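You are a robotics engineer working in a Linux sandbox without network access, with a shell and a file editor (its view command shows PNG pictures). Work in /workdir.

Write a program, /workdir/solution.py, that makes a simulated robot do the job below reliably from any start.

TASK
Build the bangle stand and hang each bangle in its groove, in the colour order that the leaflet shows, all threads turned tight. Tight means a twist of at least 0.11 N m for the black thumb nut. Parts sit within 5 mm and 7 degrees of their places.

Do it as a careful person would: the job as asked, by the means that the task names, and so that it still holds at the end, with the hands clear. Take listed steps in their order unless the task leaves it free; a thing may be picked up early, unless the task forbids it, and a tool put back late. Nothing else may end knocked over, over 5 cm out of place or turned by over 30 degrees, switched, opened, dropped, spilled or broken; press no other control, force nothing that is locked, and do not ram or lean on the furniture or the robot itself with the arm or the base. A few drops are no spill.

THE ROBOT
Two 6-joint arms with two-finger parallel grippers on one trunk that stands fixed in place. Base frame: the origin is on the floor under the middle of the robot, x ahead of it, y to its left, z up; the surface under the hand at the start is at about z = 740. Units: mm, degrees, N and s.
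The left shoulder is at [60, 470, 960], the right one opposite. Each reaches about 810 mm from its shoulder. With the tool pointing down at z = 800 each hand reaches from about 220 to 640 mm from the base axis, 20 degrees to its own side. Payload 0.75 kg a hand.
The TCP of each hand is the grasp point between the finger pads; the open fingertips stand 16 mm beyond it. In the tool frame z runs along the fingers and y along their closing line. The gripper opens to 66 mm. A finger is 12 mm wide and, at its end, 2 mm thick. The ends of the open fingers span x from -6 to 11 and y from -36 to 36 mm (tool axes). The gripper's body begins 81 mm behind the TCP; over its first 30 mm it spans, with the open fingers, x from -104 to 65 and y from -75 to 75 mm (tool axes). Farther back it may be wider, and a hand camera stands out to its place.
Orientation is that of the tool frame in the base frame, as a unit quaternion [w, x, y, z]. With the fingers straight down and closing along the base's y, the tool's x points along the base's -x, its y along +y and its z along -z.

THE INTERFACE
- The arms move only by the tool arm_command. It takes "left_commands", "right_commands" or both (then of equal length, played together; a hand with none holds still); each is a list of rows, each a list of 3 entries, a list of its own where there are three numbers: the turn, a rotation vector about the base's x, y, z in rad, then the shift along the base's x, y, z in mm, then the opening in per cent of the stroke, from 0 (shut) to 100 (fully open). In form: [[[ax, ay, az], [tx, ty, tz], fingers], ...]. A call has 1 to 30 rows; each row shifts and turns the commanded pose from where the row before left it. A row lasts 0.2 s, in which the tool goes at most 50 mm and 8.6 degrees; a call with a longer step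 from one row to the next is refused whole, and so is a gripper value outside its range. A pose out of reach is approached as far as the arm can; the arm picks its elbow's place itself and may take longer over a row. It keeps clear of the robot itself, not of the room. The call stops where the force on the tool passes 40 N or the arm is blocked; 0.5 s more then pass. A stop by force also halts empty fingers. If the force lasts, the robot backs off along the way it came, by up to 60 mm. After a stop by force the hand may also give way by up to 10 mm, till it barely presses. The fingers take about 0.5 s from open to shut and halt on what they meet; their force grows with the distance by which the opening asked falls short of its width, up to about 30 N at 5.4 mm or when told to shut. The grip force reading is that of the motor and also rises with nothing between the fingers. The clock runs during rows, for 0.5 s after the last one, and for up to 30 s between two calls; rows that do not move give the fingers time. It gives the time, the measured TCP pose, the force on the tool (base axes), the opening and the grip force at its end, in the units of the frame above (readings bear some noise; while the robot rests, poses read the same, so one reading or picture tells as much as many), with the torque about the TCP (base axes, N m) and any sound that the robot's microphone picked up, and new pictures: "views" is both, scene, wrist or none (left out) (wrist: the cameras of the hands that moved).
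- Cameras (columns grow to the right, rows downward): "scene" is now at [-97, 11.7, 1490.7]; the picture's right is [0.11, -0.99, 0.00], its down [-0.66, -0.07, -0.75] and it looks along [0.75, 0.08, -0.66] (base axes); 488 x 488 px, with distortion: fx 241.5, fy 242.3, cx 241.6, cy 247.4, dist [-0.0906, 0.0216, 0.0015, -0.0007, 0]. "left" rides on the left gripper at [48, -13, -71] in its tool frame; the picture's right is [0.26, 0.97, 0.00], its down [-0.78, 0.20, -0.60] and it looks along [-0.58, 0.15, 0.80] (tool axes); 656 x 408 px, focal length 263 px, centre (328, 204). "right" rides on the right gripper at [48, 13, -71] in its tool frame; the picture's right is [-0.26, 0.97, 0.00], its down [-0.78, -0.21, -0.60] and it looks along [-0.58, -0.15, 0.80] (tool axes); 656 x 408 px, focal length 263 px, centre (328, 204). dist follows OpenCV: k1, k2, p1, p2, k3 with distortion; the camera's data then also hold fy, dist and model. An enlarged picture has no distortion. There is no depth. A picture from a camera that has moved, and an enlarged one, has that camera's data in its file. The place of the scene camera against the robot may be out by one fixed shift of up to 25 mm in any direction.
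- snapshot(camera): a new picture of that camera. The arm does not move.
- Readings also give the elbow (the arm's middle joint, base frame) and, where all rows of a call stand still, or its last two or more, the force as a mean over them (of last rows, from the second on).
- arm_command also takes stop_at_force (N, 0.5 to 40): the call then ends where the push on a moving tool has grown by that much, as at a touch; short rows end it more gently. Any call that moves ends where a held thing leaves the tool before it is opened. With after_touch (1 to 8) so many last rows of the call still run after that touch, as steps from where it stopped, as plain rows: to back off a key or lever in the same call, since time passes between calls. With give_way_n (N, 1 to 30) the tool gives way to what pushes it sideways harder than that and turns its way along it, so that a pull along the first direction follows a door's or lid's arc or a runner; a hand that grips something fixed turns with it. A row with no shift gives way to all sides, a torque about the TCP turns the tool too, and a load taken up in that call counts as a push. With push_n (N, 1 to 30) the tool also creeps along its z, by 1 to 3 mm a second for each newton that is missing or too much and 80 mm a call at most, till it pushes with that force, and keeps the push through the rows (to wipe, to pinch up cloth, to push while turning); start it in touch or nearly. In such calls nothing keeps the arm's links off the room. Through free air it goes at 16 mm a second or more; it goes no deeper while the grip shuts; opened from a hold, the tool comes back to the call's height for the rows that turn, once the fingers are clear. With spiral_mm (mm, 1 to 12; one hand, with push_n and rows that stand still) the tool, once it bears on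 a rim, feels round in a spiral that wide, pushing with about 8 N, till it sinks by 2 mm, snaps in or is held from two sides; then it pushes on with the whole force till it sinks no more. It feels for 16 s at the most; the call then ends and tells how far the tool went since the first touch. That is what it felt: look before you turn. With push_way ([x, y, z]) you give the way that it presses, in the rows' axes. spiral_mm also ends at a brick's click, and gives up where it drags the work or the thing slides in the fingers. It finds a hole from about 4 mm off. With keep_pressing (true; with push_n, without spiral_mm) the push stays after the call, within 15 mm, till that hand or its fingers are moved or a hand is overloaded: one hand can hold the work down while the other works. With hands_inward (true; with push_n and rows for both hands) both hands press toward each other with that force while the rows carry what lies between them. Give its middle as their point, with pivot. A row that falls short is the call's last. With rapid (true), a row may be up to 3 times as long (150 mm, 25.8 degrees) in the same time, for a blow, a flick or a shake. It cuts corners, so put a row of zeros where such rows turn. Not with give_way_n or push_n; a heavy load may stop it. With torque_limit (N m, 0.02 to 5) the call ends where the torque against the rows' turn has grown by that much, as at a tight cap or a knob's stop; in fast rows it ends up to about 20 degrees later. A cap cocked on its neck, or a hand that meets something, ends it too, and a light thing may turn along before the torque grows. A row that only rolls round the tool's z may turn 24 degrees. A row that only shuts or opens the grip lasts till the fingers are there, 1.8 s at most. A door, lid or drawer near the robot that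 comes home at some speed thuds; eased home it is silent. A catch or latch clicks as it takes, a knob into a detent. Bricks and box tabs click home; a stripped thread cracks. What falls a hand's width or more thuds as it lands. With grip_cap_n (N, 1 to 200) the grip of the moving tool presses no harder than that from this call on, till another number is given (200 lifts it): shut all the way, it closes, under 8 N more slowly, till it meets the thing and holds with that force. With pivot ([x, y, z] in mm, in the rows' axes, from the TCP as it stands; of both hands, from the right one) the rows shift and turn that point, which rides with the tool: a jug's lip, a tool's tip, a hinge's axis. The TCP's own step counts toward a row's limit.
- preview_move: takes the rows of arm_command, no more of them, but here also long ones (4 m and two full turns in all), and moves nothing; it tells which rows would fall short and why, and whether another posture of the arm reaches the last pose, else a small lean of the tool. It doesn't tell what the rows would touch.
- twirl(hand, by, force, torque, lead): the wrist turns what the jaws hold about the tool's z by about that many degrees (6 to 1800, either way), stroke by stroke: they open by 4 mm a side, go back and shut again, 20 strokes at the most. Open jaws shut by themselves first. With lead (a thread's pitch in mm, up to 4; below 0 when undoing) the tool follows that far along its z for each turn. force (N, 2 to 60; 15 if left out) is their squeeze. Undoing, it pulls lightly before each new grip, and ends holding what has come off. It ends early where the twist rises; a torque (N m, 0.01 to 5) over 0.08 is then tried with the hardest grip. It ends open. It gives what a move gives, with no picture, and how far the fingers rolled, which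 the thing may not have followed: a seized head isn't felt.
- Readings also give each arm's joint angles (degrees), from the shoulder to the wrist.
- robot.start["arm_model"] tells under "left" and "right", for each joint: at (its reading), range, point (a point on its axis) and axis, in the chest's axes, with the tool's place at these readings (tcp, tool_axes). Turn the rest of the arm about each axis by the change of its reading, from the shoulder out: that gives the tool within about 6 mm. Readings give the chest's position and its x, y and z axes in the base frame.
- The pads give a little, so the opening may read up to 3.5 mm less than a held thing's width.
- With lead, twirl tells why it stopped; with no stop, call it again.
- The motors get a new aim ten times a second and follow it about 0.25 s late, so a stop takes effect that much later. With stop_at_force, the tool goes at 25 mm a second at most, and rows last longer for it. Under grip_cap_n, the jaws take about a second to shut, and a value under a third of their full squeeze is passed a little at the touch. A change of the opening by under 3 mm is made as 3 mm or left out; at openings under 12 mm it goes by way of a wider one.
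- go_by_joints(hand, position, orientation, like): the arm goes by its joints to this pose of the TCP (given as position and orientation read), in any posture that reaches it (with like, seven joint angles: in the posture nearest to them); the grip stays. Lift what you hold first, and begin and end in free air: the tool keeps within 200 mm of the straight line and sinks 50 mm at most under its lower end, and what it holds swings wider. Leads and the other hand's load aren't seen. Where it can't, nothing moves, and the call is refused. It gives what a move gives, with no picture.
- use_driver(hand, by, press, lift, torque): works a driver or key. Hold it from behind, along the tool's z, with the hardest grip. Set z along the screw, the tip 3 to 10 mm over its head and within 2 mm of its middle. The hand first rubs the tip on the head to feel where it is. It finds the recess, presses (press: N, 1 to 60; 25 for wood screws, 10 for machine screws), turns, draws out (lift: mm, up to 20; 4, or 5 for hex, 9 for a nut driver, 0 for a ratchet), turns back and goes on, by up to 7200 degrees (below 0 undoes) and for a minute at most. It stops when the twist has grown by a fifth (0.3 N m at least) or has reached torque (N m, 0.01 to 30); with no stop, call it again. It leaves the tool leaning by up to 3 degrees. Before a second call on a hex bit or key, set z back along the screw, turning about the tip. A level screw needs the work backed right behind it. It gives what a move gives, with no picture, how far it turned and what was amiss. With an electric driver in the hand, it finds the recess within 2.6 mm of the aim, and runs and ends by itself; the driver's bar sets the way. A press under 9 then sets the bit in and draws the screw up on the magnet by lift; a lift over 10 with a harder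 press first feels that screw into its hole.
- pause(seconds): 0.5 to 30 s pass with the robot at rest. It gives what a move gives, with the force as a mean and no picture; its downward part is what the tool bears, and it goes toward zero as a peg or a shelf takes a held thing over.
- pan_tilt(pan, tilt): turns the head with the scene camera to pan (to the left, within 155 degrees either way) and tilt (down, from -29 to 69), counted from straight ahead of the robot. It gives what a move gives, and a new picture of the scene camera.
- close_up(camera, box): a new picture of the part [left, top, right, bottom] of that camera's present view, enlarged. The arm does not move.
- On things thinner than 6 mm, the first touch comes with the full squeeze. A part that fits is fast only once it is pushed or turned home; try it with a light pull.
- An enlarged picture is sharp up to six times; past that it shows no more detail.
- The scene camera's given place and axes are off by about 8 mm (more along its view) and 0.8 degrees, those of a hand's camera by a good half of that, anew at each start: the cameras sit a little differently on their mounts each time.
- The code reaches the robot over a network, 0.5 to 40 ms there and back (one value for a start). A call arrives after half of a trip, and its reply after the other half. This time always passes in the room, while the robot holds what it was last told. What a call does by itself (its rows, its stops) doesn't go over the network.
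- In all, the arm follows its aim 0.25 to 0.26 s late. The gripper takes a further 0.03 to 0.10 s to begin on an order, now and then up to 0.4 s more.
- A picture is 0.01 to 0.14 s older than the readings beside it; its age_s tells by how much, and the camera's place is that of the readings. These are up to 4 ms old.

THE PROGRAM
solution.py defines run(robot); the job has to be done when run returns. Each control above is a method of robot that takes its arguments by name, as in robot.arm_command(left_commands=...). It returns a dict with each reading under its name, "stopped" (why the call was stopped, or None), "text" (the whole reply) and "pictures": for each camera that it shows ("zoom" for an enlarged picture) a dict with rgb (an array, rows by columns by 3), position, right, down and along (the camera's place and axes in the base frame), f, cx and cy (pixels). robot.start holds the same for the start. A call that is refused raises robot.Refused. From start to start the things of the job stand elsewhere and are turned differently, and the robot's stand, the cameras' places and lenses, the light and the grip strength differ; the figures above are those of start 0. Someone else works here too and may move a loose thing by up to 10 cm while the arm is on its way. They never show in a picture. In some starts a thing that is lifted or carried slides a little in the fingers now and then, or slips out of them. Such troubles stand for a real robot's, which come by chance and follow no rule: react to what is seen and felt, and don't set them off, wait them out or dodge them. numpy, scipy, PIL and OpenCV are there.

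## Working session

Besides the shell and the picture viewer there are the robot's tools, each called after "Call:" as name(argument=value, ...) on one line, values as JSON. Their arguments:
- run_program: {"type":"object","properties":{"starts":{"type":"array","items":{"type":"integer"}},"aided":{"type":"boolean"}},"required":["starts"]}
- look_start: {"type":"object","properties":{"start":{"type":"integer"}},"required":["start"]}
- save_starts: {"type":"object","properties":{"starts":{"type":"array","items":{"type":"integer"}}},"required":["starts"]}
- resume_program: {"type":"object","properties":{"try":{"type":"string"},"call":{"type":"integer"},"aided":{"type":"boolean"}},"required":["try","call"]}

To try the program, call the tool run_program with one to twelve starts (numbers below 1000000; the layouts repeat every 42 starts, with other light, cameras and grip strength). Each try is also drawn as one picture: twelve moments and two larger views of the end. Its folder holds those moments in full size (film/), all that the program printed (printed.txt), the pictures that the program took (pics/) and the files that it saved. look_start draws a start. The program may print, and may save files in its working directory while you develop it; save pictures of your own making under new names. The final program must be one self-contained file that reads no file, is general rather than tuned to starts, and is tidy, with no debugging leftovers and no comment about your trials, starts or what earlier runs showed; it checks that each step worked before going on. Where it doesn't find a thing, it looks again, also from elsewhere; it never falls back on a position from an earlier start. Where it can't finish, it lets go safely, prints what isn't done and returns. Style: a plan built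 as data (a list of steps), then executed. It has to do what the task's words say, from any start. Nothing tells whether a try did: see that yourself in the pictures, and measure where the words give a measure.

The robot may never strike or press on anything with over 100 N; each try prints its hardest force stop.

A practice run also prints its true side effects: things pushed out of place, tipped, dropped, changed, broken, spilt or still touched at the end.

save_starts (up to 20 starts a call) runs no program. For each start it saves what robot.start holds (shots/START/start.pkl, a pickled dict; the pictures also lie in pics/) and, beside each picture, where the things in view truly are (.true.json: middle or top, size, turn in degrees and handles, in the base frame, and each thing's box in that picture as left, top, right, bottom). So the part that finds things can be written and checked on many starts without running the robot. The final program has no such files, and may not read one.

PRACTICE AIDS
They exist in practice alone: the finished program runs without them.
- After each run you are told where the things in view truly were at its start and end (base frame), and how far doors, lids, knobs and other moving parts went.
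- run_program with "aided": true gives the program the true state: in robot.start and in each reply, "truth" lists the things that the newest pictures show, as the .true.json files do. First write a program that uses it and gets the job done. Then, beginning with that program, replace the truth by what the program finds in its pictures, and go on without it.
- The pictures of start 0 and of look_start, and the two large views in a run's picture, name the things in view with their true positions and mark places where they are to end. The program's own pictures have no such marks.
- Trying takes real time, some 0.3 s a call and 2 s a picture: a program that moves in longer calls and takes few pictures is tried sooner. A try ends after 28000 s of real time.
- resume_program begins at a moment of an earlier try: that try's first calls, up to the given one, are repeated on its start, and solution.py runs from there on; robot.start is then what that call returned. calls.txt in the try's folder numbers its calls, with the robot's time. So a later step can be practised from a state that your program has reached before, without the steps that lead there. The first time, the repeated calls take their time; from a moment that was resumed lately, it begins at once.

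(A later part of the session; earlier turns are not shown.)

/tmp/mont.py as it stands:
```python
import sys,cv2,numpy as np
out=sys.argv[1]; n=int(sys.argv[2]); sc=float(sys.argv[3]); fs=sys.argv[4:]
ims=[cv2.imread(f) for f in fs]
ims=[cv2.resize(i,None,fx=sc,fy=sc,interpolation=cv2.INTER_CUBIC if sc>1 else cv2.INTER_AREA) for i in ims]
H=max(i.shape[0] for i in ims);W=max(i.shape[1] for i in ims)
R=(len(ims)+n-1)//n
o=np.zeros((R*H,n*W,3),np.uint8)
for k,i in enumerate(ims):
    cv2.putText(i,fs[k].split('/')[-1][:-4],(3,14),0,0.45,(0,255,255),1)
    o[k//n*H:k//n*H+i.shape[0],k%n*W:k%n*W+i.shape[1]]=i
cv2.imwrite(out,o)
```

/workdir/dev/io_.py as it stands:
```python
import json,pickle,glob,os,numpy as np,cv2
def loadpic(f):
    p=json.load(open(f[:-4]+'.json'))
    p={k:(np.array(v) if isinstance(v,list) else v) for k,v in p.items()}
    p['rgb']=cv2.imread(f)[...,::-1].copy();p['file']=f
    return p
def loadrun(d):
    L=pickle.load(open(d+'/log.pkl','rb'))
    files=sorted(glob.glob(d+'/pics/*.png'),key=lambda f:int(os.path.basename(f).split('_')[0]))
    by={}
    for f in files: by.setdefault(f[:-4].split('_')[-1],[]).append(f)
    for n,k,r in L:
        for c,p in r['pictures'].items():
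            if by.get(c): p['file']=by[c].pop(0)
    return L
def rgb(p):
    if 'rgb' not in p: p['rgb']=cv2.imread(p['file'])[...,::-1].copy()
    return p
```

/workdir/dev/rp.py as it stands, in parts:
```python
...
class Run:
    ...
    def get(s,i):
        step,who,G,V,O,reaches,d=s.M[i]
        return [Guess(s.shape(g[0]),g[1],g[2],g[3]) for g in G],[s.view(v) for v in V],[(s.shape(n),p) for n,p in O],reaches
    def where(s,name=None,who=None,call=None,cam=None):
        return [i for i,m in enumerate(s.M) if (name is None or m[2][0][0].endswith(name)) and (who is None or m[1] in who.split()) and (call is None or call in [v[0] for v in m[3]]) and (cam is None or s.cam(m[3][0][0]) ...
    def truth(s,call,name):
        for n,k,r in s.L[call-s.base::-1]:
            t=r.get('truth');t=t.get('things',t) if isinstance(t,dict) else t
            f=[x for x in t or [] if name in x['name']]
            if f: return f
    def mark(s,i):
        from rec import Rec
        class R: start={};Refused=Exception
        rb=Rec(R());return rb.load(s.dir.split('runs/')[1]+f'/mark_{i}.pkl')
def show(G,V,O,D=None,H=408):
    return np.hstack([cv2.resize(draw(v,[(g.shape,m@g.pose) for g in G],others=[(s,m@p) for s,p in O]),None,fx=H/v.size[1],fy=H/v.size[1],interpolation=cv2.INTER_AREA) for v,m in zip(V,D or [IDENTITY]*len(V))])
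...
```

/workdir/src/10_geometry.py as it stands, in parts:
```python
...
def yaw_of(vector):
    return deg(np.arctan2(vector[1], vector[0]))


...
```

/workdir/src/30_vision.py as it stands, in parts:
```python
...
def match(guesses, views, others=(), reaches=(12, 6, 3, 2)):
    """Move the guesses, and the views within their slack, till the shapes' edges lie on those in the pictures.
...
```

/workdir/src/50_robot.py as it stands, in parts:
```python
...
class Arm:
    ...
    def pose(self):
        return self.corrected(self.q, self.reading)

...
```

```bash
cd /workdir/runs/041_start228; python3 /tmp/mont.py /tmp/m.jpg 1 0.8 o0291_middling_post.jpg o0306_middling_post.jpg o0326_middling_post.jpg; cd /workdir/dev; cat > t_a.py <<'E'
from rp import *
R=Run('041_start228')
for c in range(296,336):
    n,k,r=R.L[c-R.base]
    if n=='arm_command':
        t=R.truth(c,'post')
        print(c,len(k['left_commands']),np.round(np.sum([x[1] for x in k['left_commands']],0),1),r['left_position'],r['left_contact_force'],r['left_width'],r['stopped'])
    else: print(c,n,k.get('camera'),[(x['name'],x['centre'],x.get('tilt')) for x in R.truth(c,'post')][:3] if k.get('camera')=='scene' else '')
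E
/tmp/py t_a.py
```

```text
296 1 [-1.4 -0.2 -0.3] [354.9, -117.4, 878.0] [0.4, -0.6, -0.6] 14.8 None
297 1 [ 1.3  1.  -8.9] [355.5, -116.9, 877.5] [-1.4, 1.4, 0.4] 14.8 None
298 1 [-0.7 -0.8 -6.8] [355.3, -117.4, 872.0] [-2.1, 3.8, 0.8] 14.8 None
299 1 [-0.6 -0.1 -0.1] [355.2, -117.6, 871.9] [-2.8, 0.8, 0.9] 14.8 None
300 1 [ 1.6  0.7 -1.2] [355.7, -117.3, 871.5] [-1.4, 3.8, 1.2] 14.8 None
301 1 [-0.1  0.1  0.6] [355.7, -117.2, 871.2] [-1.2, 2.6, 0.7] 14.8 None
302 4 [ -5.5  -3.7 -12.7] [355.0, -121.2, 869.0] [-1.8, 3.8, 5.7] 14.8 None
303 1 [ -3.1   5.4 -12.6] [354.6, -121.4, 868.9] [0.1, 1.2, 10.7] 14.8 None
304 close_up left 
305 close_up scene [('short post', [427.0, -84.0, 797.0], 0), ('middling post', [354.0, -116.0, 822.0], 2), ('tall post', [508.0, 202.0, 851.0], 0)]
306 close_up right 
307 4 [ 5.2 -4.1 23.7] [354.8, -121.3, 868.8] [0.7, -1.1, 5.1] 14.8 None
308 1 [ -7.2   4.4 -32.5] [354.4, -123.0, 868.5] [-1.0, 5.9, 15.5] 14.8 None
309 close_up left 
310 close_up scene [('short post', [427.0, -84.0, 797.0], 0), ('middling post', [354.0, -117.0, 822.0], 3), ('tall post', [508.0, 202.0, 851.0], 0)]
311 close_up right 
312 4 [ 7.9 -3.6 34.1] [353.8, -120.8, 868.6] [1.4, -2.0, 3.4] 14.8 None
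313 1 [ -3.   13.2 -25.3] [353.8, -116.5, 868.4] [2.0, -3.4, 9.8] 14.8 None
314 close_up left 
315 close_up scene [('short post', [427.0, -84.0, 797.0], 0), ('middling post', [353.0, -114.0, 822.0], 0), ('tall post', [508.0, 202.0, 851.0], 0)]
316 close_up right 
317 4 [  0.1 -11.5   9.6] [355.3, -119.9, 868.1] [-0.8, 1.8, 5.7] 14.8 None
318 1 [  0.5  12.3 -28.6] [355.7, -118.3, 867.6] [-2.6, 3.2, 17.7] 14.8 None
319 close_up left 
320 close_up scene [('short post', [427.0, -84.0, 797.0], 0), ('middling post', [354.0, -115.0, 822.0], 2), ('tall post', [508.0, 202.0, 851.0], 0)]
321 close_up right 
322 3 [ -0.3 -12.5  34.2] [356.4, -119.1, 867.1] [0.9, -1.2, 6.7] 14.8 None
323 1 [-11.5  13.  -37.4] [352.9, -116.9, 867.1] [2.4, -3.5, 17.6] 14.8 None
324 close_up left 
325 close_up scene [('short post', [427.0, -84.0, 797.0], 0), ('middling post', [353.0, -115.0, 822.0], 1), ('tall post', [508.0, 202.0, 851.0], 0)]
326 close_up right 
327 close_up scene [('short post', [427.0, -84.0, 797.0], 0), ('middling post', [353.0, -115.0, 822.0], 1), ('tall post', [508.0, 202.0, 851.0], 0)]
328 close_up left 
329 close_up scene [('short post', [427.0, -84.0, 797.0], 0), ('middling post', [352.0, -114.0, 822.0], 1), ('tall post', [508.0, 202.0, 851.0], 0)]
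330 close_up right 
331 3 [ 13.1 -11.2  32.1] [354.7, -119.7, 866.8] [-0.1, 2.8, 4.8] 14.8 None
332 1 [ -3.8   3.3 -11.2] [354.7, -119.8, 866.6] [0.3, 2.6, 11.1] 14.8 None
333 close_up left 
334 close_up scene [('short post', [427.0, -84.0, 797.0], 0), ('middling post', [354.0, -117.0, 822.0], 3), ('tall post', [508.0, 202.0, 851.0], 0)]
335 close_up right 
```

View /tmp/m.jpg

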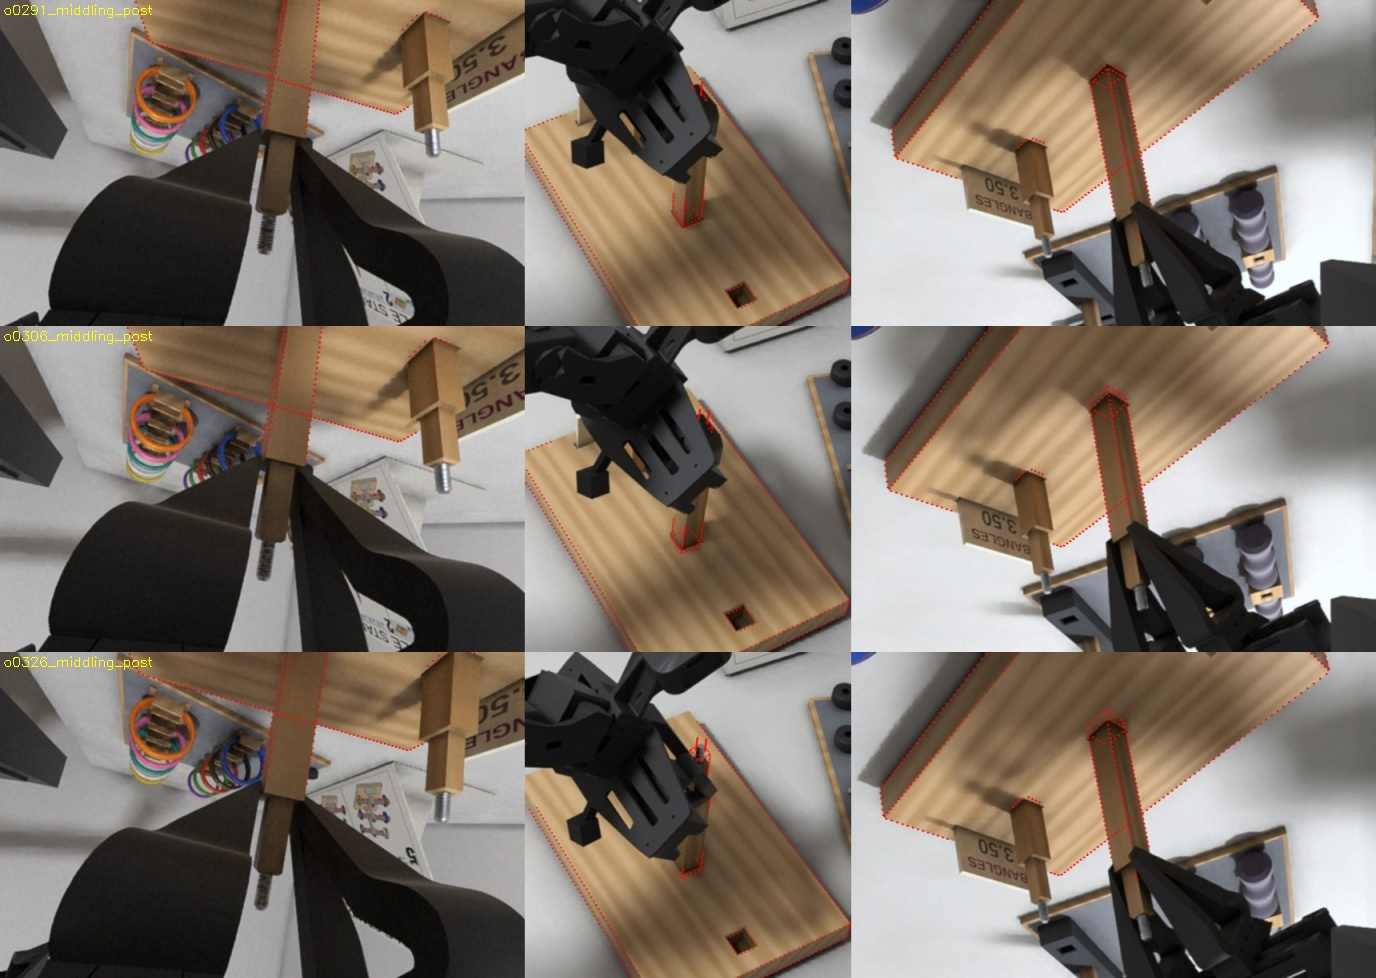

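```bash
cd /workdir; cat src/30_vision.py
```

```text
# ------------------------------------------------------------------ vision

EXACT = spread(1e-3, 1e-2)
WOOD_HUE, DARK_HUE = np.array([1.0, 0.0, -1.0]), np.full(3, -0.5)


def camera_pose(picture):
    u, _, vt = np.linalg.svd(np.array([picture["right"], picture["down"], picture["along"]]).T)
    return frame(u @ vt, picture["position"])


def white_point(rgb):
    pixels = rgb[::4, ::4].reshape(-1, 3).astype(float)
    light = pixels.mean(1)
    plain = (light > 90) & (pixels.max(1) < 250) & (np.ptp(pixels, axis=1) < 0.25 * light)
    return np.median(pixels[plain] / light[plain, None], axis=0) if plain.sum() > 100 else np.ones(3)


def sample(image, pixels):
    grid = pixels.reshape(pixels.shape[0], -1, 2).astype(np.float32)
    out = cv2.remap(image, grid[..., 0], grid[..., 1], cv2.INTER_LINEAR, borderMode=cv2.BORDER_REPLICATE)
    return out.reshape(pixels.shape[:-1] + image.shape[2:])


def plane_points(pose, half, step):
    """A grid on the x-y plane of a frame, with its rows along y."""
    x, y = np.meshgrid(*(np.arange(-int(h / step), int(h / step) + 1) * step for h in np.broadcast_to(half, 2)))
    return put(pose, np.stack([x, y, 0 * x], -1))


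class View:
    """A picture without distortion, white balanced. slack is the covariance of its camera's pose."""

    def __init__(self, picture, pose, white):
        self.pose, self.f, self.slack = pose, picture["f"], EXACT
        self.centre = np.array([picture["cx"], picture["cy"]]) - 0.5
        self.image = cv2.GaussianBlur((picture["rgb"] / white).astype(np.float32), (0, 0), 0.7)
        self.size = np.array(self.image.shape[1::-1])
        self.blind, self.cleaned = np.zeros(self.image.shape[:2], np.uint8), {0: self.image}

    @property
    def eye(self):
        return self.pose[:3, 3]

    def without_print(self, radius):
        """The picture with thin dark strokes wiped out."""
        if radius not in self.cleaned:
            self.cleaned[radius] = cv2.morphologyEx(self.image, cv2.MORPH_CLOSE, np.ones((2 * radius + 1,) * 2))
        return self.cleaned[radius]

    def depth(self, points):
        return (np.asarray(points) - self.eye) @ self.pose[:3, 2]

    def project(self, points):
        local = put(inv(self.pose), points)
        return self.centre + self.f * local[..., :2] / np.maximum(local[..., 2:], 1e-3)

    def rays(self, pixels):
        flat = (np.asarray(pixels, float) - self.centre) / self.f
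        return np.concatenate([flat, np.ones(flat.shape[:-1] + (1,))], -1) @ self.pose[:3, :3].T

    def onto(self, points, height):
        """Where the lines of sight through these points cross a level plane."""
        rays = points - self.eye
        return self.eye + rays * (height - self.eye[2]) / np.minimum(rays[..., 2:], -1)

    def shows(self, pixels, margin=3):
        inside = ((pixels >= margin) & (pixels <= self.size - 1 - margin)).all(-1)
        index = np.clip(np.round(pixels), 0, self.size - 1).astype(int)
        return inside & (self.blind[index[..., 1], index[..., 0]] == 0)

    def cover(self, shape, pose, grow):
        """Mark as blind what a shape hides."""
        ray = put(pose, shape.middle) - self.eye
        span = np.arcsin(min(1.0, shape.radius / norm(ray))) + np.arctan(norm(self.size) / 2 / self.f)
        if angle_between(ray, self.rays(self.size / 2)) > deg(span) + 5:
            return
        columns, rows = np.meshgrid(np.arange(1.5, self.size[0], 4), np.arange(1.5, self.size[1], 4))
        ends = put(inv(pose), self.eye + 3000 * self.rays(np.stack([columns, rows], -1)))
        hidden = shape.hides(ends, put(inv(pose), self.eye), grow).astype(np.uint8)
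        self.blind |= cv2.resize(hidden, tuple(self.size), interpolation=cv2.INTER_NEAREST)

    def plan(self, pose, half, step):
        """The picture as it falls on the x-y plane of a frame, and where it is valid."""
        pixels = self.project(plane_points(pose, half, step))
        return sample(self.image, pixels), self.shows(pixels)

    def overlaps(self, shape, pose, other, place):
        """Whether two shapes may overlap in this view."""
        rays = [put(pose, shape.middle) - self.eye, put(place, other.middle) - self.eye]
        spans = [np.arcsin(min(1.0, body.radius / norm(ray))) for body, ray in zip((shape, other), rays)]
        return angle_between(*rays) < deg(sum(spans))


def edge_peaks(view, skin, points, along, outward, kind, reach):
    """For each model edge point, the picture edge found along its normal within reach pixels."""
    pixel = view.project(points)
    tangent = unit(view.project(points + 0.1 * along) - pixel)
    normal = tangent[:, ::-1] * [-1, 1]
    normal *= np.where(((view.project(points + 0.1 * outward) - pixel) * normal).sum(1) < 0, -1, 1)[:, None]
    step = 0.5 if reach <= 6 else 1.0
    offsets = np.arange(-reach - 4, reach + 4.01, step)
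    grid = (pixel[:, None, None] + offsets[None, :, None, None] * normal[:, None, None]
            + np.array([-1.5, 0, 1.5])[None, None, :, None] * tangent[:, None, None])
    colour = sample(view.without_print(round(skin.stroke * view.f / view.depth(points[0]) / 2)), grid).mean(2)

    def beside(values, pixels):
        return np.roll(values, -int(pixels / step), axis=1)

    drop = beside(colour, -1) - beside(colour, 1)
    inner, outer, matter = beside(colour, -3), beside(colour, 3), (skin.rim or skin.material)(colour)
    own, other = beside(matter, -3), beside(matter, 3)
    if skin.hue is None:
        outline, differs = 0.5 * norm(drop, axis=-1), ~other | (norm(outer - inner, axis=-1) > 30)
    else:
        outline, differs = drop @ skin.hue, outer @ skin.hue < inner @ skin.hue - 0.4 * np.abs(inner @ skin.hue)
    kind = kind[:, None]
    strength = np.choose(kind, [outline, 0.5 * np.abs(drop.mean(-1)), 0.5 * drop.mean(-1)])
    creased = (own | other) & (np.abs(offsets) < 3) if skin.hue is None else own & other
    fits = np.choose(kind, [own & differs, creased, own & (outer.mean(-1) < 0.75 * inner.mean(-1))])
    peak = (strength >= beside(strength, step)) & (strength > beside(strength, -step)) & (strength > 3)
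    score = np.where(peak & fits & (np.abs(offsets) <= reach),
                     np.minimum(strength, 25) * np.exp(-0.5 * (offsets / reach) ** 2), 0)
    row, best = np.arange(len(points)), score.argmax(1)
    before, here, after = (strength[row, best + i] for i in (-1, 0, 1))
    fine = np.clip(0.5 * (before - after) / np.minimum(before - 2 * here + after, -1e-6), -1, 1)
    found = pixel + (offsets[best] + step * fine)[:, None] * normal
    return found, normal, (score[row, best] > 0) & view.shows(found)


def visible_edges(shape, skin, pose, view, others, margin):
    rows = shape.edges(skin, put(inv(pose), view.eye))
    points = put(pose, rows[:, :3])
    end_on = np.abs((unit(points - view.eye) @ pose[:3, :3] * rows[:, 3:6]).sum(1)) > 0.97
    keep = (view.depth(points) > 20) & view.shows(view.project(points), -margin) & ~end_on
    rows, points = rows[keep], points[keep]
    keep, sight = np.ones(len(rows), bool), unit(points - view.eye)
    for other, place in others:
        if view.overlaps(shape, pose, other, place):
            back = inv(place)
            keep &= ~other.hides(put(back, points - 2 * sight), put(back, view.eye), 0.7)
            if other.skins and other.skins[0].material is skin.material:
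                for solid in other.skins[0].solids:
                    before = solid.hides(put(back, points), put(back, points + 600 * sight))
                    rows[before & (rows[:, 9] == OUTLINE), 9] = CREASE
    return rows[keep]


class Guess:
    """A shape at a supposed pose. doubt is the covariance of its twist about a point.

    After a match, share tells how much of its visible outline was found, and count at how many edge points.
    """

    def __init__(self, shape, pose, doubt, about=None, nudge=IDENTITY):
        self.shape, self.start, self.doubt, self.motion = shape, pose, doubt, nudge
        self.about = pose[:3, 3] if about is None else about
        self.share, self.count, self.info = 0.0, 0, None

    @property
    def pose(self):
        return self.motion @ self.start

    def fit(self, views, others=(), reaches=(12, 6, 3, 2)):
        match([self], views, others, reaches)
        return self


def best_fit(guesses, enough):
    """The first guess that has this share of its outline, else the best of all."""
    tried = []
    for guess in guesses:
        if guess.share >= enough:
            return guess
        tried.append(guess)
    return max(tried, key=lambda guess: guess.share ** 2 * guess.count)


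def traces(guesses, view, drift, others, reach):
    """The picture edges near those of the guessed shapes; reach is in units of at least a pixel and half a mm."""
    for number, guess in enumerate(guesses):
        pose = drift @ guess.pose
        grain = np.clip(view.f / max(view.depth(put(pose, guess.shape.middle)), 50) / 2, 1, 3)
        pixels = max(3, round(reach * grain))
        around = [(shape, drift @ place)
                  for shape, place in list(others) + [(g.shape, g.pose) for g in guesses if g is not guess]]
        for skin in guess.shape.skins:
            rows = visible_edges(guess.shape, skin, pose, view, around, pixels - 6)
            if len(rows):
                turn, kind = pose[:3, :3].T, rows[:, 9].astype(int)
                found, normal, good = edge_peaks(view, skin, put(pose, rows[:, :3]), rows[:, 3:6] @ turn,
                                                 rows[:, 6:9] @ turn, kind, pixels)
                yield number, rows[good, :3], kind[good], found[good], normal[good] / grain, ((kind == OUTLINE).sum(), len(kind))


def match(guesses, views, others=(), reaches=(12, 6, 3, 2)):
    """Move the guesses, and the views within their slack, till the shapes' edges lie on those in the pictures.

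    others are (shape, pose) pairs that may be in the way. Returns, for each view, the motion that takes true
    places to where that view shows them.
    """
    drifts = [Guess(None, IDENTITY, view.slack, guesses[0].about) for view in views]
    unknowns = guesses + drifts
    prior = block_diag(*[np.linalg.inv(unknown.doubt) for unknown in unknowns])
    for reach in reaches:
        seen = [(index, view, trace) for index, (view, drift) in enumerate(zip(views, drifts), len(guesses))
                for trace in traces(guesses, view, drift.motion, others, reach)]
        for step in range(5):
            scale, tally = max(0.5, 0.5 * reach * 0.6 ** step), np.zeros((len(guesses), 4), int)
            centres = [put(unknown.motion, unknown.about) for unknown in unknowns]
            info = np.zeros_like(prior)
            push = -prior @ np.concatenate([twist(unknown.motion, unknown.about) for unknown in unknowns])
            for index, view, (number, points, kind, found, normal, totals) in seen:
                points = put(unknowns[index].motion @ guesses[number].pose, points)
                local = put(inv(view.pose), points)
                miss = ((found - view.project(points)) * normal).sum(1)
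                slope = np.c_[normal, -(normal * local[:, :2]).sum(1) / local[:, 2]] * view.f / local[:, 2:]
                slope = slope @ view.pose[:3, :3].T
                slope = np.hstack([np.c_[np.cross(points - centres[i], slope), slope] for i in (number, index)])
                weight = np.where(kind == LIP, 0.3, 1) / (1 + (miss / scale) ** 2) ** 2 / max(1, scale) ** 2
                used = np.r_[6 * number:6 * number + 6, 6 * index:6 * index + 6]
                info[np.ix_(used, used)] += slope.T @ (slope * weight[:, None])
                push[used] += slope.T @ (weight * miss)
                close = np.abs(miss) < 1.5
                tally[number] += close.sum(), (close & (kind == OUTLINE)).sum(), *totals
            changes = np.linalg.solve(info + prior, push).reshape(-1, 6)
            for unknown, centre, change in zip(unknowns, centres, changes):
                unknown.motion = frame(None, change[3:]) @ turn_about(centre, change[:3]) @ unknown.motion
    for number, (guess, (count, hits, outlines, edges)) in enumerate(zip(guesses, tally)):
        guess.count, guess.share = count, max(hits / max(outlines, 12), count / max(edges, 12))
        guess.info = info[6 * number:6 * number + 6, 6 * number:6 * number + 6]
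    return [drift.motion for drift in drifts]


def slide_onto(shape, pose, view, reach):
    """The pose swung about the camera so that the shape covers most of its material, within reach pixels."""
    shrink, skin = max(1.0, reach / 20), shape.skins[0]
    size = (view.size / shrink).astype(int)
    mask = mask_of(skin.solids, pose, lambda points: view.project(points) / shrink, size)
    template = 2.0 * mask - cv2.dilate(mask, np.ones((11, 11), np.uint8))
    score = np.where(skin.material(view.image), 1.0, np.where(view.image.mean(-1) > 60, -1.0, 0)) * (view.blind == 0)
    pad = int(reach / shrink)
    score = np.pad(cv2.resize(score, tuple(size), interpolation=cv2.INTER_AREA), pad)
    fits = cv2.matchTemplate(score.astype(np.float32), template.astype(np.float32), cv2.TM_CCORR)
    fits *= 1 - 0.03 * (np.mgrid[-1:1:fits.shape[0] * 1j, -1:1:fits.shape[1] * 1j] ** 2).sum(0)
    moved = (np.array(cv2.minMaxLoc(fits)[3]) - pad) * shrink
    middle = np.argwhere(mask).mean(0)[::-1] * shrink if mask.any() else view.centre
    return turn_about(view.eye, np.cross(unit(view.rays(middle)), unit(view.rays(middle + moved)))) @ pose


def evidence(view, skin, others, distance):
    """A map of a skin's material: 1 where it shows, 0 where it does not, between where known things may hide it."""
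    shown, hidden = skin.material(view.image) & (view.blind == 0), view.blind > 0
    if skin.hue is DARK_HUE:
        grey, size = view.image.mean(-1), int(min(36 * view.f / distance, 250))
        shown &= grey < 0.48 * cv2.blur(cv2.morphologyEx(grey, cv2.MORPH_CLOSE, np.ones((size, size))), (size, size))
    for shape, pose in others:
        if shape.skins and view.depth(put(pose, shape.corners)).min() > 20:
            hidden |= mask_of(shape.solids, pose, view.project, view.size) > 0
            for theirs in shape.skins:
                if theirs.material is skin.material:
                    shown &= cv2.dilate(mask_of(theirs.solids, pose, view.project, view.size), np.ones((5, 5))) == 0
    return np.where(shown, 1.0, 0.4 * hidden).astype(np.float32)


def templates(shape, pose, view, centre, step):
    """For each skin, its picture on the level plane through centre, less a band around the whole shape."""
    half = int(np.abs(view.onto(put(pose, shape.corners), centre[2]) - centre).max().clip(0, 300) / step) + 7
    masks = [mask_of(skin.solids, pose, lambda points: (view.onto(points, centre[2]) - centre)[:, :2] / step + half,
                     [2 * half + 1] * 2) for skin in shape.skins]
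    whole = np.bitwise_or.reduce(masks)
    band = cv2.dilate(whole, cv2.getStructuringElement(cv2.MORPH_ELLIPSE, (9, 9))) - whole
    insides = [mask * (np.sum(masks, axis=0) == 1) for mask in masks]
    areas = np.array([max(inside.sum(), 1) for inside in insides], float)
    return [(np.sqrt(area) / np.sqrt(areas).sum() * (inside / area - band / max(band.sum(), 1))).astype(np.float32)
            for inside, area in zip(insides, areas)]


def likeness(view, shape, poses, others=()):
    """For each pose, how much more of the shape's materials shows inside its outline than around it."""
    maps, scores = [evidence(view, skin, others, view.depth(poses[0][:3, 3])) for skin in shape.skins], []
    for pose in poses:
        centre = put(pose, shape.middle)
        patterns = templates(shape, pose, view, centre, 1.0)
        pixels = view.project(plane_points(level(centre), len(patterns[0]) // 2, 1.0))
        scores.append(sum((sample(image, pixels) * pattern).sum() for image, pattern in zip(maps, patterns)))
    return np.array(scores)


def hollowness(view, shape, pose):
    """Above zero if the picture is dark where the shape has a hole, and below if it is not."""
    marks = shape.skins[0].marks
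    lips = marks(put(inv(pose), view.eye))[:, :3] if marks else []
    if not len(lips):
        return 0.0
    middle = lips.mean(0)
    inside, around = (np.median(sample(view.image, view.project(put(pose, middle + size * (lips - middle)))))
                      for size in (0.5, 2.0))
    return 0.75 - min(inside / max(around, 1), 1)


def search(view, shape, rests, centre, reach, others=(), count=3):
    """Where a shape may lie on the level through centre and within reach of it: (likeness, pose), best first.

    A rest is a way to lie, as a pose over the support and the turns about the vertical that are worth trying.
    """
    maps = [evidence(view, skin, others, norm(centre - view.eye)) for skin in shape.skins]
    step, peaks = float(np.clip(shape.radius / 20, 1, 2.5)), []
    for rest, yaws in rests:
        middle = put(rest, shape.middle)
        tiles = int(reach * np.ptp(put(rest, shape.corners)[:, 2]) / (9 * norm(centre - view.eye))) + 1
        half = reach / tiles
        border = int(1.5 * shape.radius / step) + 8
        for x, y in product(np.linspace(half - reach, reach - half, tiles), repeat=2):
            spot = centre + [x, y, middle[2]]
            points = plane_points(level(spot), half + border * step, step)
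            pixels, inner = view.project(points), np.s_[border:-border, border:-border]
            plans = [np.where(view.shows(pixels, 0), sample(image, pixels), np.float32(0.4)) for image in maps]
            if max(plan.max() for plan in plans) < 0.9:
                continue
            poses = [level(spot, yaw) @ shift(*-middle) @ rest for yaw in yaws]
            scores = np.array([sum(cv2.filter2D(plan, -1, pattern)[inner] for plan, pattern
                                   in zip(plans, templates(shape, pose, view, spot, step))) for pose in poses])
            best = scores.max(0)
            for row, column in np.argwhere((best > 0.2) & (best == cv2.dilate(best, np.ones((15, 15))))):
                pose = shift(*points[inner][row, column] - spot) @ poses[scores[:, row, column].argmax()]
                peaks.append((float(best[row, column]), pose))
    return sorted(peaks, key=first, reverse=True)[:count]


def find_rectangle(view, material, half, inner, outer, around, reach, step, yaws):
    """How well and where a level rectangle fits near a pose; its material reaches inner mm in from its sides."""
    size = int((norm(half) + outer) / step) + 1
    points = plane_points(around, np.add(reach, size * step), step)
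    pixels, best = view.project(points), (-np.inf, None)
    shown = (material(sample(view.image, pixels)) & view.shows(pixels)).astype(np.float32)
    for yaw in yaws:
        beyond = (np.abs(plane_points(turned(z=-yaw), size * step + 0.1, step)[..., :2]) - half).max(-1)
        inside = (beyond < 0) & (beyond >= -inner)
        band = (beyond < outer) & (beyond >= -inner - outer) & ~inside
        template = (inside / inside.sum() - band / band.sum()).astype(np.float32)
        _, score, _, (column, row) = cv2.minMaxLoc(cv2.matchTemplate(shown, template, cv2.TM_CCORR))
        best = max(best, (score, level(points[row + size, column + size], yaw_of(around[:3, 0]) + yaw)), key=first)
    return best


def find_line(view, around, half, yaws, response):
    """The frame, turned about a pose, along whose y axis a response of the picture is strongest, and that strength."""
    best = (-np.inf, None)
    for yaw in yaws:
        pose = around @ turned(z=yaw)
        colour, valid = view.plan(pose, half, 2.0)
        strength = np.median(response(colour.mean(-1)) * valid, axis=0)[5:-5]
        best = max(best, (strength.max(), pose @ shift(x=2.0 * strength.argmax() + 10 - half[0])), key=first)
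    return best
```

```bash
cd /workdir/dev; cat > t_a.py <<'E'
from rp import *
R=Run('041_start228')
I=R.where(name='middling post',who='measure');print(I[:5])
G,V,O,re=R.get(I[0]);D=match(G,V,O,re)
a=show(G,V,O,D)
b=np.hstack([cv2.resize((np.clip(v.image,0,255)*(1-0.5*(v.blind>0))[...,None]+[0,90,0]*(v.blind>0)[...,None]).astype(np.uint8)[...,::-1],None,fx=408/v.size[1],fy=408/v.size[1]) for v in V])
cv2.imwrite('/tmp/m.jpg',cv2.resize(np.vstack([a,b]),None,fx=.85,fy=.85))
E
/tmp/py t_a.py
```

```text
[260, 261, 262, 263, 264]
```

View /tmp/m.jpg

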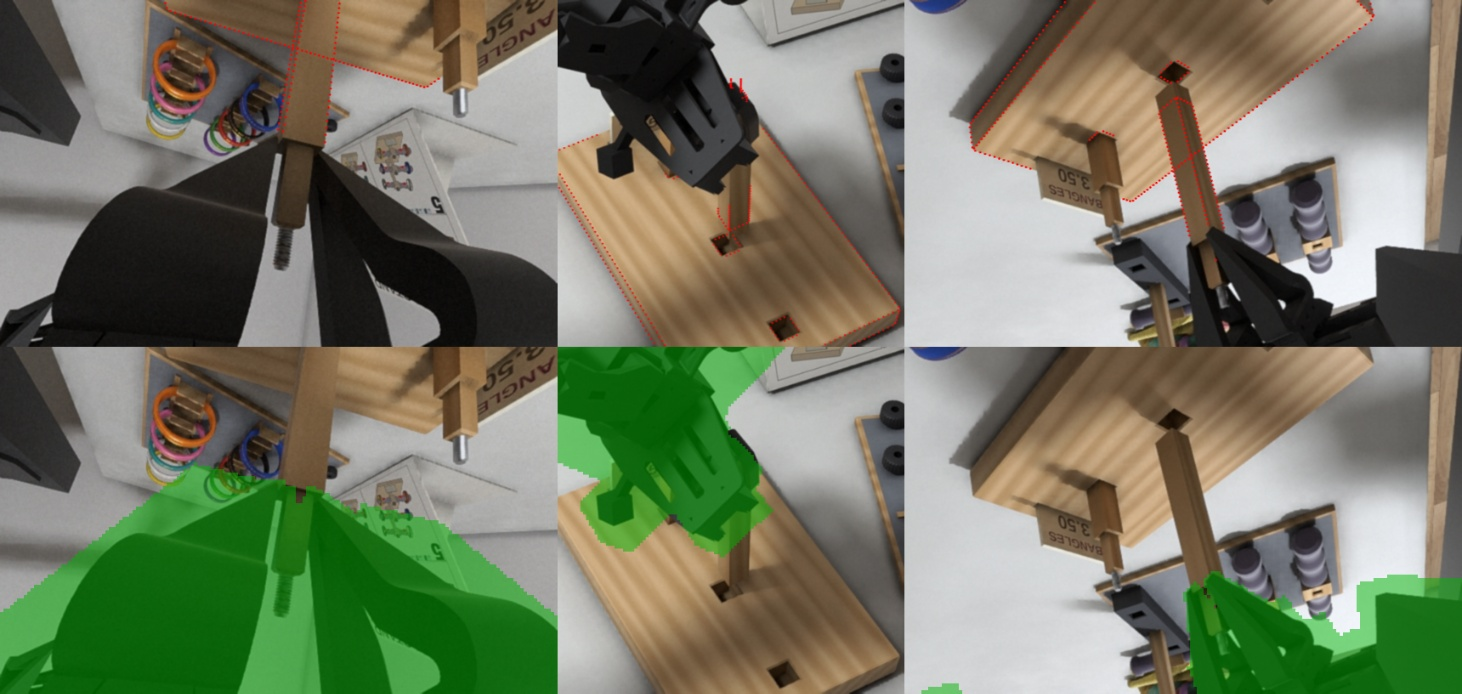

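```bash
cd /workdir; awk '/^== 17 /,/^== 19 /' runs/041_start223/log.txt | cut -c1-170 | head -50; echo ======; grep -n "^Trying\|GAVE\|^==" runs/041_start234/log.txt | cut -c1-150 | sed -n 14,60p
```

```text
== 17 put the low nut in its place (call 705, sim 740, real 1282, cpu 84)
Trying to put the low nut in its place: the nut cannot be taken where it lies
Trying to put the low nut in its place: the nut cannot be taken where it lies
Trying to put the low nut in its place: the nut cannot be taken where it lies
Trying to put the low nut in its place: the nut cannot be taken where it lies
Trying to put the low nut in its place: the nut cannot be taken where it lies
GAVE UP
   706 travel left [290.0, 440.0, 1060.0] tilt 0 q [4, -24, 112, -1, 91, 5] off [-0.0, -4.2, 7.9]
   707 travel right [290.0, -430.0, 1060.0] tilt 0 q [18, -21, 112, -5, 92, 16] off [1.5, -2.3, -0.0]
== 18 turn the low nut tight (call 707, sim 755, real 1304, cpu 91)
Trying to turn the low nut tight: the nut cannot be taken where it lies
Trying to turn the low nut tight: the nut cannot be taken where it lies
Trying to turn the low nut tight: the nut cannot be taken where it lies
Trying to turn the low nut tight: the nut cannot be taken where it lies
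Trying to turn the low nut tight: the nut cannot be taken where it lies
GAVE UP
== 19 put the orange bangle in its place (call 707, sim 755, real 1311, cpu 98)
======
220:== 13 put the top nut in its place (call 543, sim 458, real 816, cpu 48)
229:Trying to put the top nut in its place: the right hand closed to 0 mm instead of 20
249:== 14 turn the top nut tight (call 601, sim 521, real 905, cpu 57)
305:== 15 put the middle nut in its place (call 681, sim 648, real 1102, cpu 61)
322:== 16 turn the middle nut tight (call 718, sim 680, real 1163, cpu 66)
352:== 17 put the low nut in its place (call 769, sim 772, real 1354, cpu 69)
360:Trying to put the low nut in its place: the right arm has no clear way to [336.  85. 793.]
361:Trying to put the low nut in its place: the right arm has no clear way to [340.  84. 793.]
362:Trying to put the low nut in its place: the right arm has no clear way to [340.  84. 793.]
363:Trying to put the low nut in its place: the right arm has no clear way to [340.  84. 793.]
364:Trying to put the low nut in its place: the right arm has no clear way to [340.  84. 793.]
365:GAVE UP
366:== 18 turn the low nut tight (call 784, sim 796, real 1405, cpu 81)
367:Trying to turn the low nut tight: the right arm has no clear way to [340.  84. 793.]
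368:Trying to turn the low nut tight: the right arm has no clear way to [340.  84. 793.]
369:Trying to turn the low nut tight: the right arm has no clear way to [340.  84. 793.]
370:Trying to turn the low nut tight: the right arm has no clear way to [340.  84. 793.]
371:Trying to turn the low nut tight: the right arm has no clear way to [340.  84. 793.]
372:GAVE UP
373:== 19 put the orange bangle in its place (call 789, sim 796, real 1425, cpu 87)
374:Trying to put the orange bangle in its place: the right arm has no clear way to [340.  84. 793.]
375:Trying to put the orange bangle in its place: the right arm has no clear way to [340.  84. 793.]
376:Trying to put the orange bangle in its place: the right arm has no clear way to [340.  84. 793.]
377:Trying to put the orange bangle in its place: the right arm has no clear way to [340.  84. 793.]
378:Trying to put the orange bangle in its place: the right arm has no clear way to [340.  84. 793.]
379:GAVE UP
```

```bash
cd /workdir; sed -n '220,248p;352,360p' runs/041_start234/log.txt | cut -c1-170; cd dev; cat > t_a.py <<'E'
from rp import *
import trial
for run in('041_start223','041_start234'):
    R=Run(run);b=R.mark(16)
    print(run,'foot',b.foot.pose[:3,3].round(),yaw_of(b.foot.pose[:3,0]),'edge',b.edge[:3,3].round(),[ (p[:3,3].round(),round(yaw_of(p[:3,0]))) for s,p in b.fixtures if s is TRAY])
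    for p in b.parts:
        if p.name=='nut' and not p.place: print(p.pose.round(2))
E
/tmp/py t_a.py; python3 /tmp/mont.py /tmp/m.jpg 2 0.6 /workdir/runs/041_start223/survey.jpg /workdir/runs/041_start234/survey.jpg
```

```text
== 13 put the top nut in its place (call 543, sim 458, real 816, cpu 48)
   544 travel left [335.5, 202.4, 1036.3] tilt 44 q [30, -17, 124, 39, 47, -68] off [0.8, -2.1, 2.1]
   546 sight left True 1.0 185 chg [0.2, 0.0] res [[0.6, 0.1]]
   547 travel right [573.7, -342.4, 807.9] tilt 24 q [8, 45, 72, 24, 64, 85] off [1.5, -0.7, 4.8]
   548   identify nut [572.5, -316.9, 754.9] 1.04
   548 sight_part [-1.7, -0.2, 0.2] 1.3 0.64 39
   552 settle [-0.9, -0.1, 1.5] -> [0.7, 0.5, 1.1] 0.2 n 3 NO
   556 settle [-1.2, 4.9, 3.1] -> [1.0, 5.3, 2.3] 0.9 n 3 NO
   557 grip 0.0
Trying to put the top nut in its place: the right hand closed to 0 mm instead of 20
   560 travel left [290.0, 440.0, 1060.0] tilt 0 q [7, -28, 117, -3, 91, 6] off [-2.3, -0.3, -1.4]
   561 travel right [290.0, -430.0, 1060.0] tilt 0 q [14, -24, 114, -2, 90, 15] off [0.1, -6.4, -1.5]
   564   identify nut [610.9, -340.1, 754.8] 1.5
   564 find nut [570.9, -317.1, 757.1] ([611.6, -340.5, 756.8], [-0.0, -0.0, 1.0])
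   565 travel left [335.5, 202.4, 1036.3] tilt 44 q [29, -17, 124, 39, 48, -69] off [0.8, 0.9, -1.4]
   567 sight left True 1.0 199 chg [0.1, 0.0] res [[0.4, 0.0]]
   568 travel right [607.9, -360.8, 810.0] tilt 24 q [6, 47, 68, 24, 62, -85] off [-0.0, -0.8, 2.9]
   569   identify nut [611.6, -340.5, 754.8] 1.33
   569 sight_part [-1.0, 1.1, 0.2] 1.4 0.77 73
   571 settle [0.1, -1.6, 1.4] -> [0.4, 0.0, 1.1] 0.7 n 1 
   573 settle [0.4, -1.0, -1.3] -> [0.7, -0.7, 0.3] 0.4 n 1 
   574 grip 20.5
   577 travel right [413.2, 4.0, 991.8] tilt 25 q [56, 35, 57, -2, 64, 4] off [-1.1, 0.7, -6.7]
   581 measure [(0.71, 60), (0.94, 446)] chg [1.1, 0.9] at [1.4, 0.1, 25.0] [0.2, -0.5, 0.0] drift [0.6, 0.1, 0.5] par [0.3, 0.4]
   585 measure [(0.63, 56), (0.91, 407)] chg [0.5, 0.3] at [0.4, -0.8, 13.5] [-0.4, -0.5, -0.0] drift [0.4, 0.1, 0.2] par [0.3, 0.1]
   587 settle [1.0, 0.3, 1.0] -> [-0.2, 0.4, 0.3] 0.5 n 2 
   591 settle [-0.2, 0.4, 6.8] -> [0.5, 1.1, 1.7] 0.4 n 4 NO
   596 measure [(0.64, 58), (0.89, 348)] chg [0.4, 0.2] at [0.1, -0.4, 4.1] [0.0, 0.4, 0.0] drift [0.6, 0.2, 0.2] par [1.4, 0.4]
   601 measure [(0.73, 196), (0.91, 439)] chg [2.5, 3.0] at [0.2, -0.2, 4.1] [-0.8, 2.3, 0.0] drift [1.0, 0.3, 0.2] par [1.1, 0.5]
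== 17 put the low nut in its place (call 769, sim 772, real 1354, cpu 69)
   771 travel right [622.0, -264.1, 805.3] tilt 19 q [25, 49, 63, -10, 51, 28] off [4.1, 1.5, 10.8]
   772   identify nut [636.0, -262.0, 750.5] 1.59
   772 sight_part [0.3, 1.0, -1.0] 0.5 0.74 98
   775 settle [-1.4, 1.5, 3.1] -> [0.1, 0.0, 1.0] 0.8 n 2 
   777 settle [-1.1, 0.6, -1.3] -> [-0.1, -0.4, 0.8] 0.5 n 1 
   778 grip 20.2
   780 travel left [290.0, 440.0, 1060.0] tilt 0 q [7, -27, 117, -4, 90, 6] off [-1.6, -0.7, -2.1]
Trying to put the low nut in its place: the right arm has no clear way to [336.  85. 793.]
041_start223 foot [385.  -7. 764.] 56.80216306168045 edge [231.   0. 740.] [(array([447., 300., 748.]), -6), (array([ 448., -284.,  748.]), 0)]
[[   0.86    0.      0.5   567.07]
 [   0.5    -0.01   -0.86 -163.45]
 [   0.      1.     -0.01  750.11]
 [   0.      0.      0.      1.  ]]
041_start234 foot [392. -87. 764.] 76.11862612980906 edge [294.  -0. 740.] [(array([506., 248., 748.]), -1), (array([ 490., -346.,  748.]), 0)]
[[  -0.01    0.02    1.    637.95]
 [   1.      0.      0.01 -261.93]
 [  -0.      1.     -0.02  750.52]
 [   0.      0.      0.      1.  ]]
```

View /tmp/m.jpg

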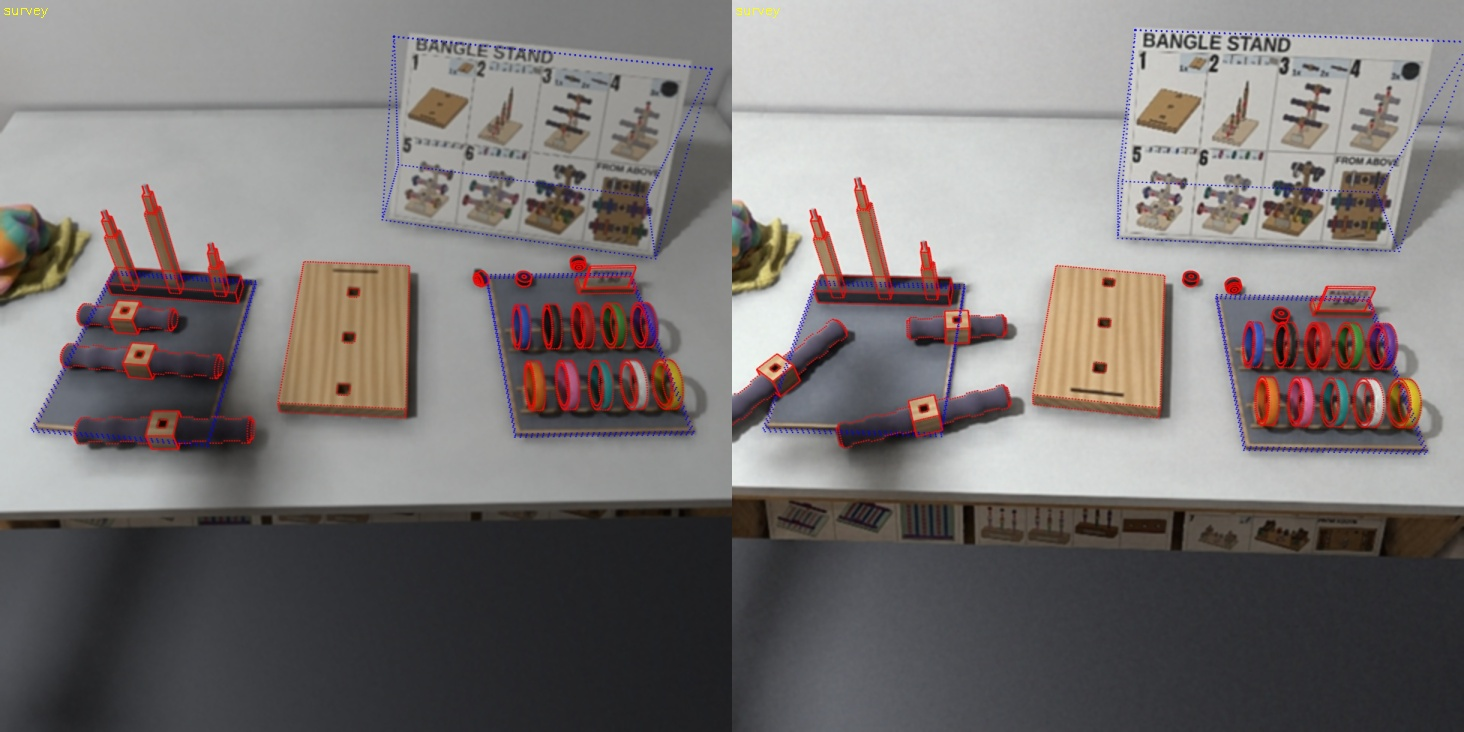

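```bash
cd /workdir; sed -n '305,312p' runs/041_start234/log.txt | cut -c1-150; echo; grep -n "^Trying\|GAVE" runs/041_start232/log.txt | head -3; awk '/^== .* teal/,/^== .* pink/' runs/041_start232/log.txt | cut -c1-150 | head -60
```

```text
== 15 put the middle nut in its place (call 681, sim 648, real 1102, cpu 61)
   682 travel left [335.5, 202.4, 1036.3] tilt 44 q [30, -17, 123, 38, 47, -67] off [1.0, -3.2, 1.8]
   684 sight left True 1.0 188 chg [0.1, 0.0] res [[0.5, 0.1]]
   685 travel right [629.9, -211.8, 798.5] tilt 30 q [28, 49, 69, -6, 32, 6] off [0.8, 1.2, 4.7]
   686   identify nut [654.2, -201.7, 745.8] 1.61
   686 sight_part [-2.1, 1.4, 2.0] 2.0 0.77 71
   690 settle [-0.6, 1.5, 2.0] -> [-0.7, -0.6, -0.8] 0.5 n 3 
   692 settle [-1.7, -0.2, -1.7] -> [0.5, 0.7, -0.0] 0.4 n 1 

148:Trying to put the low roll in its place: the long roll is no longer where it was
513:Trying to put the blue bangle in its place: the foot is not in sight
514:Trying to put the blue bangle in its place: the foot is not in sight
== 27 put the teal bangle in its place (call 1259, sim 1273, real 2376, cpu 138)
  1260 travel right [460.7, -263.8, 860.9] tilt 0 q [27, 28, 89, 2, 65, 25] off [-0.9, -3.4, 1.1]
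  1261 sight_part [-2.2, -0.1, -0.9] 2.3 0.81 42
  1264 settle [1.9, 0.3, 1.5] -> [0.5, -0.4, 0.7] 0.3 n 2 
  1266 grip 11.1
  1269 travel right [379.5, 84.3, 904.9] tilt 40 q [62, 40, 68, -12, 34, 20] off [-2.2, 1.7, -0.1]
Trying to put the teal bangle in its place: the foot is not in sight
Trying to put the teal bangle in its place: the foot is not in sight
Trying to put the teal bangle in its place: the foot is not in sight
Trying to put the teal bangle in its place: the foot is not in sight
Trying to put the teal bangle in its place: the foot is not in sight
GAVE UP
  1285 travel right [458.5, -262.7, 844.9] tilt 2 q [28, 30, 89, 0, 63, 25] off [1.3, 0.8, -1.7]
  1288 settle [3.9, 1.2, 6.5] -> [2.8, 0.5, 6.3] 1.6 n 2 NO
  1292 travel left [290.0, 440.0, 1060.0] tilt 0 q [6, -22, 112, 0, 91, 7] off [-0.4, 0.4, 1.8]
  1293 travel right [290.0, -430.0, 1060.0] tilt 0 q [11, -22, 113, 2, 90, 9] off [-1.9, -0.4, -4.5]
== 28 put the pink bangle in its place (call 1293, sim 1312, real 2456, cpu 146)
```

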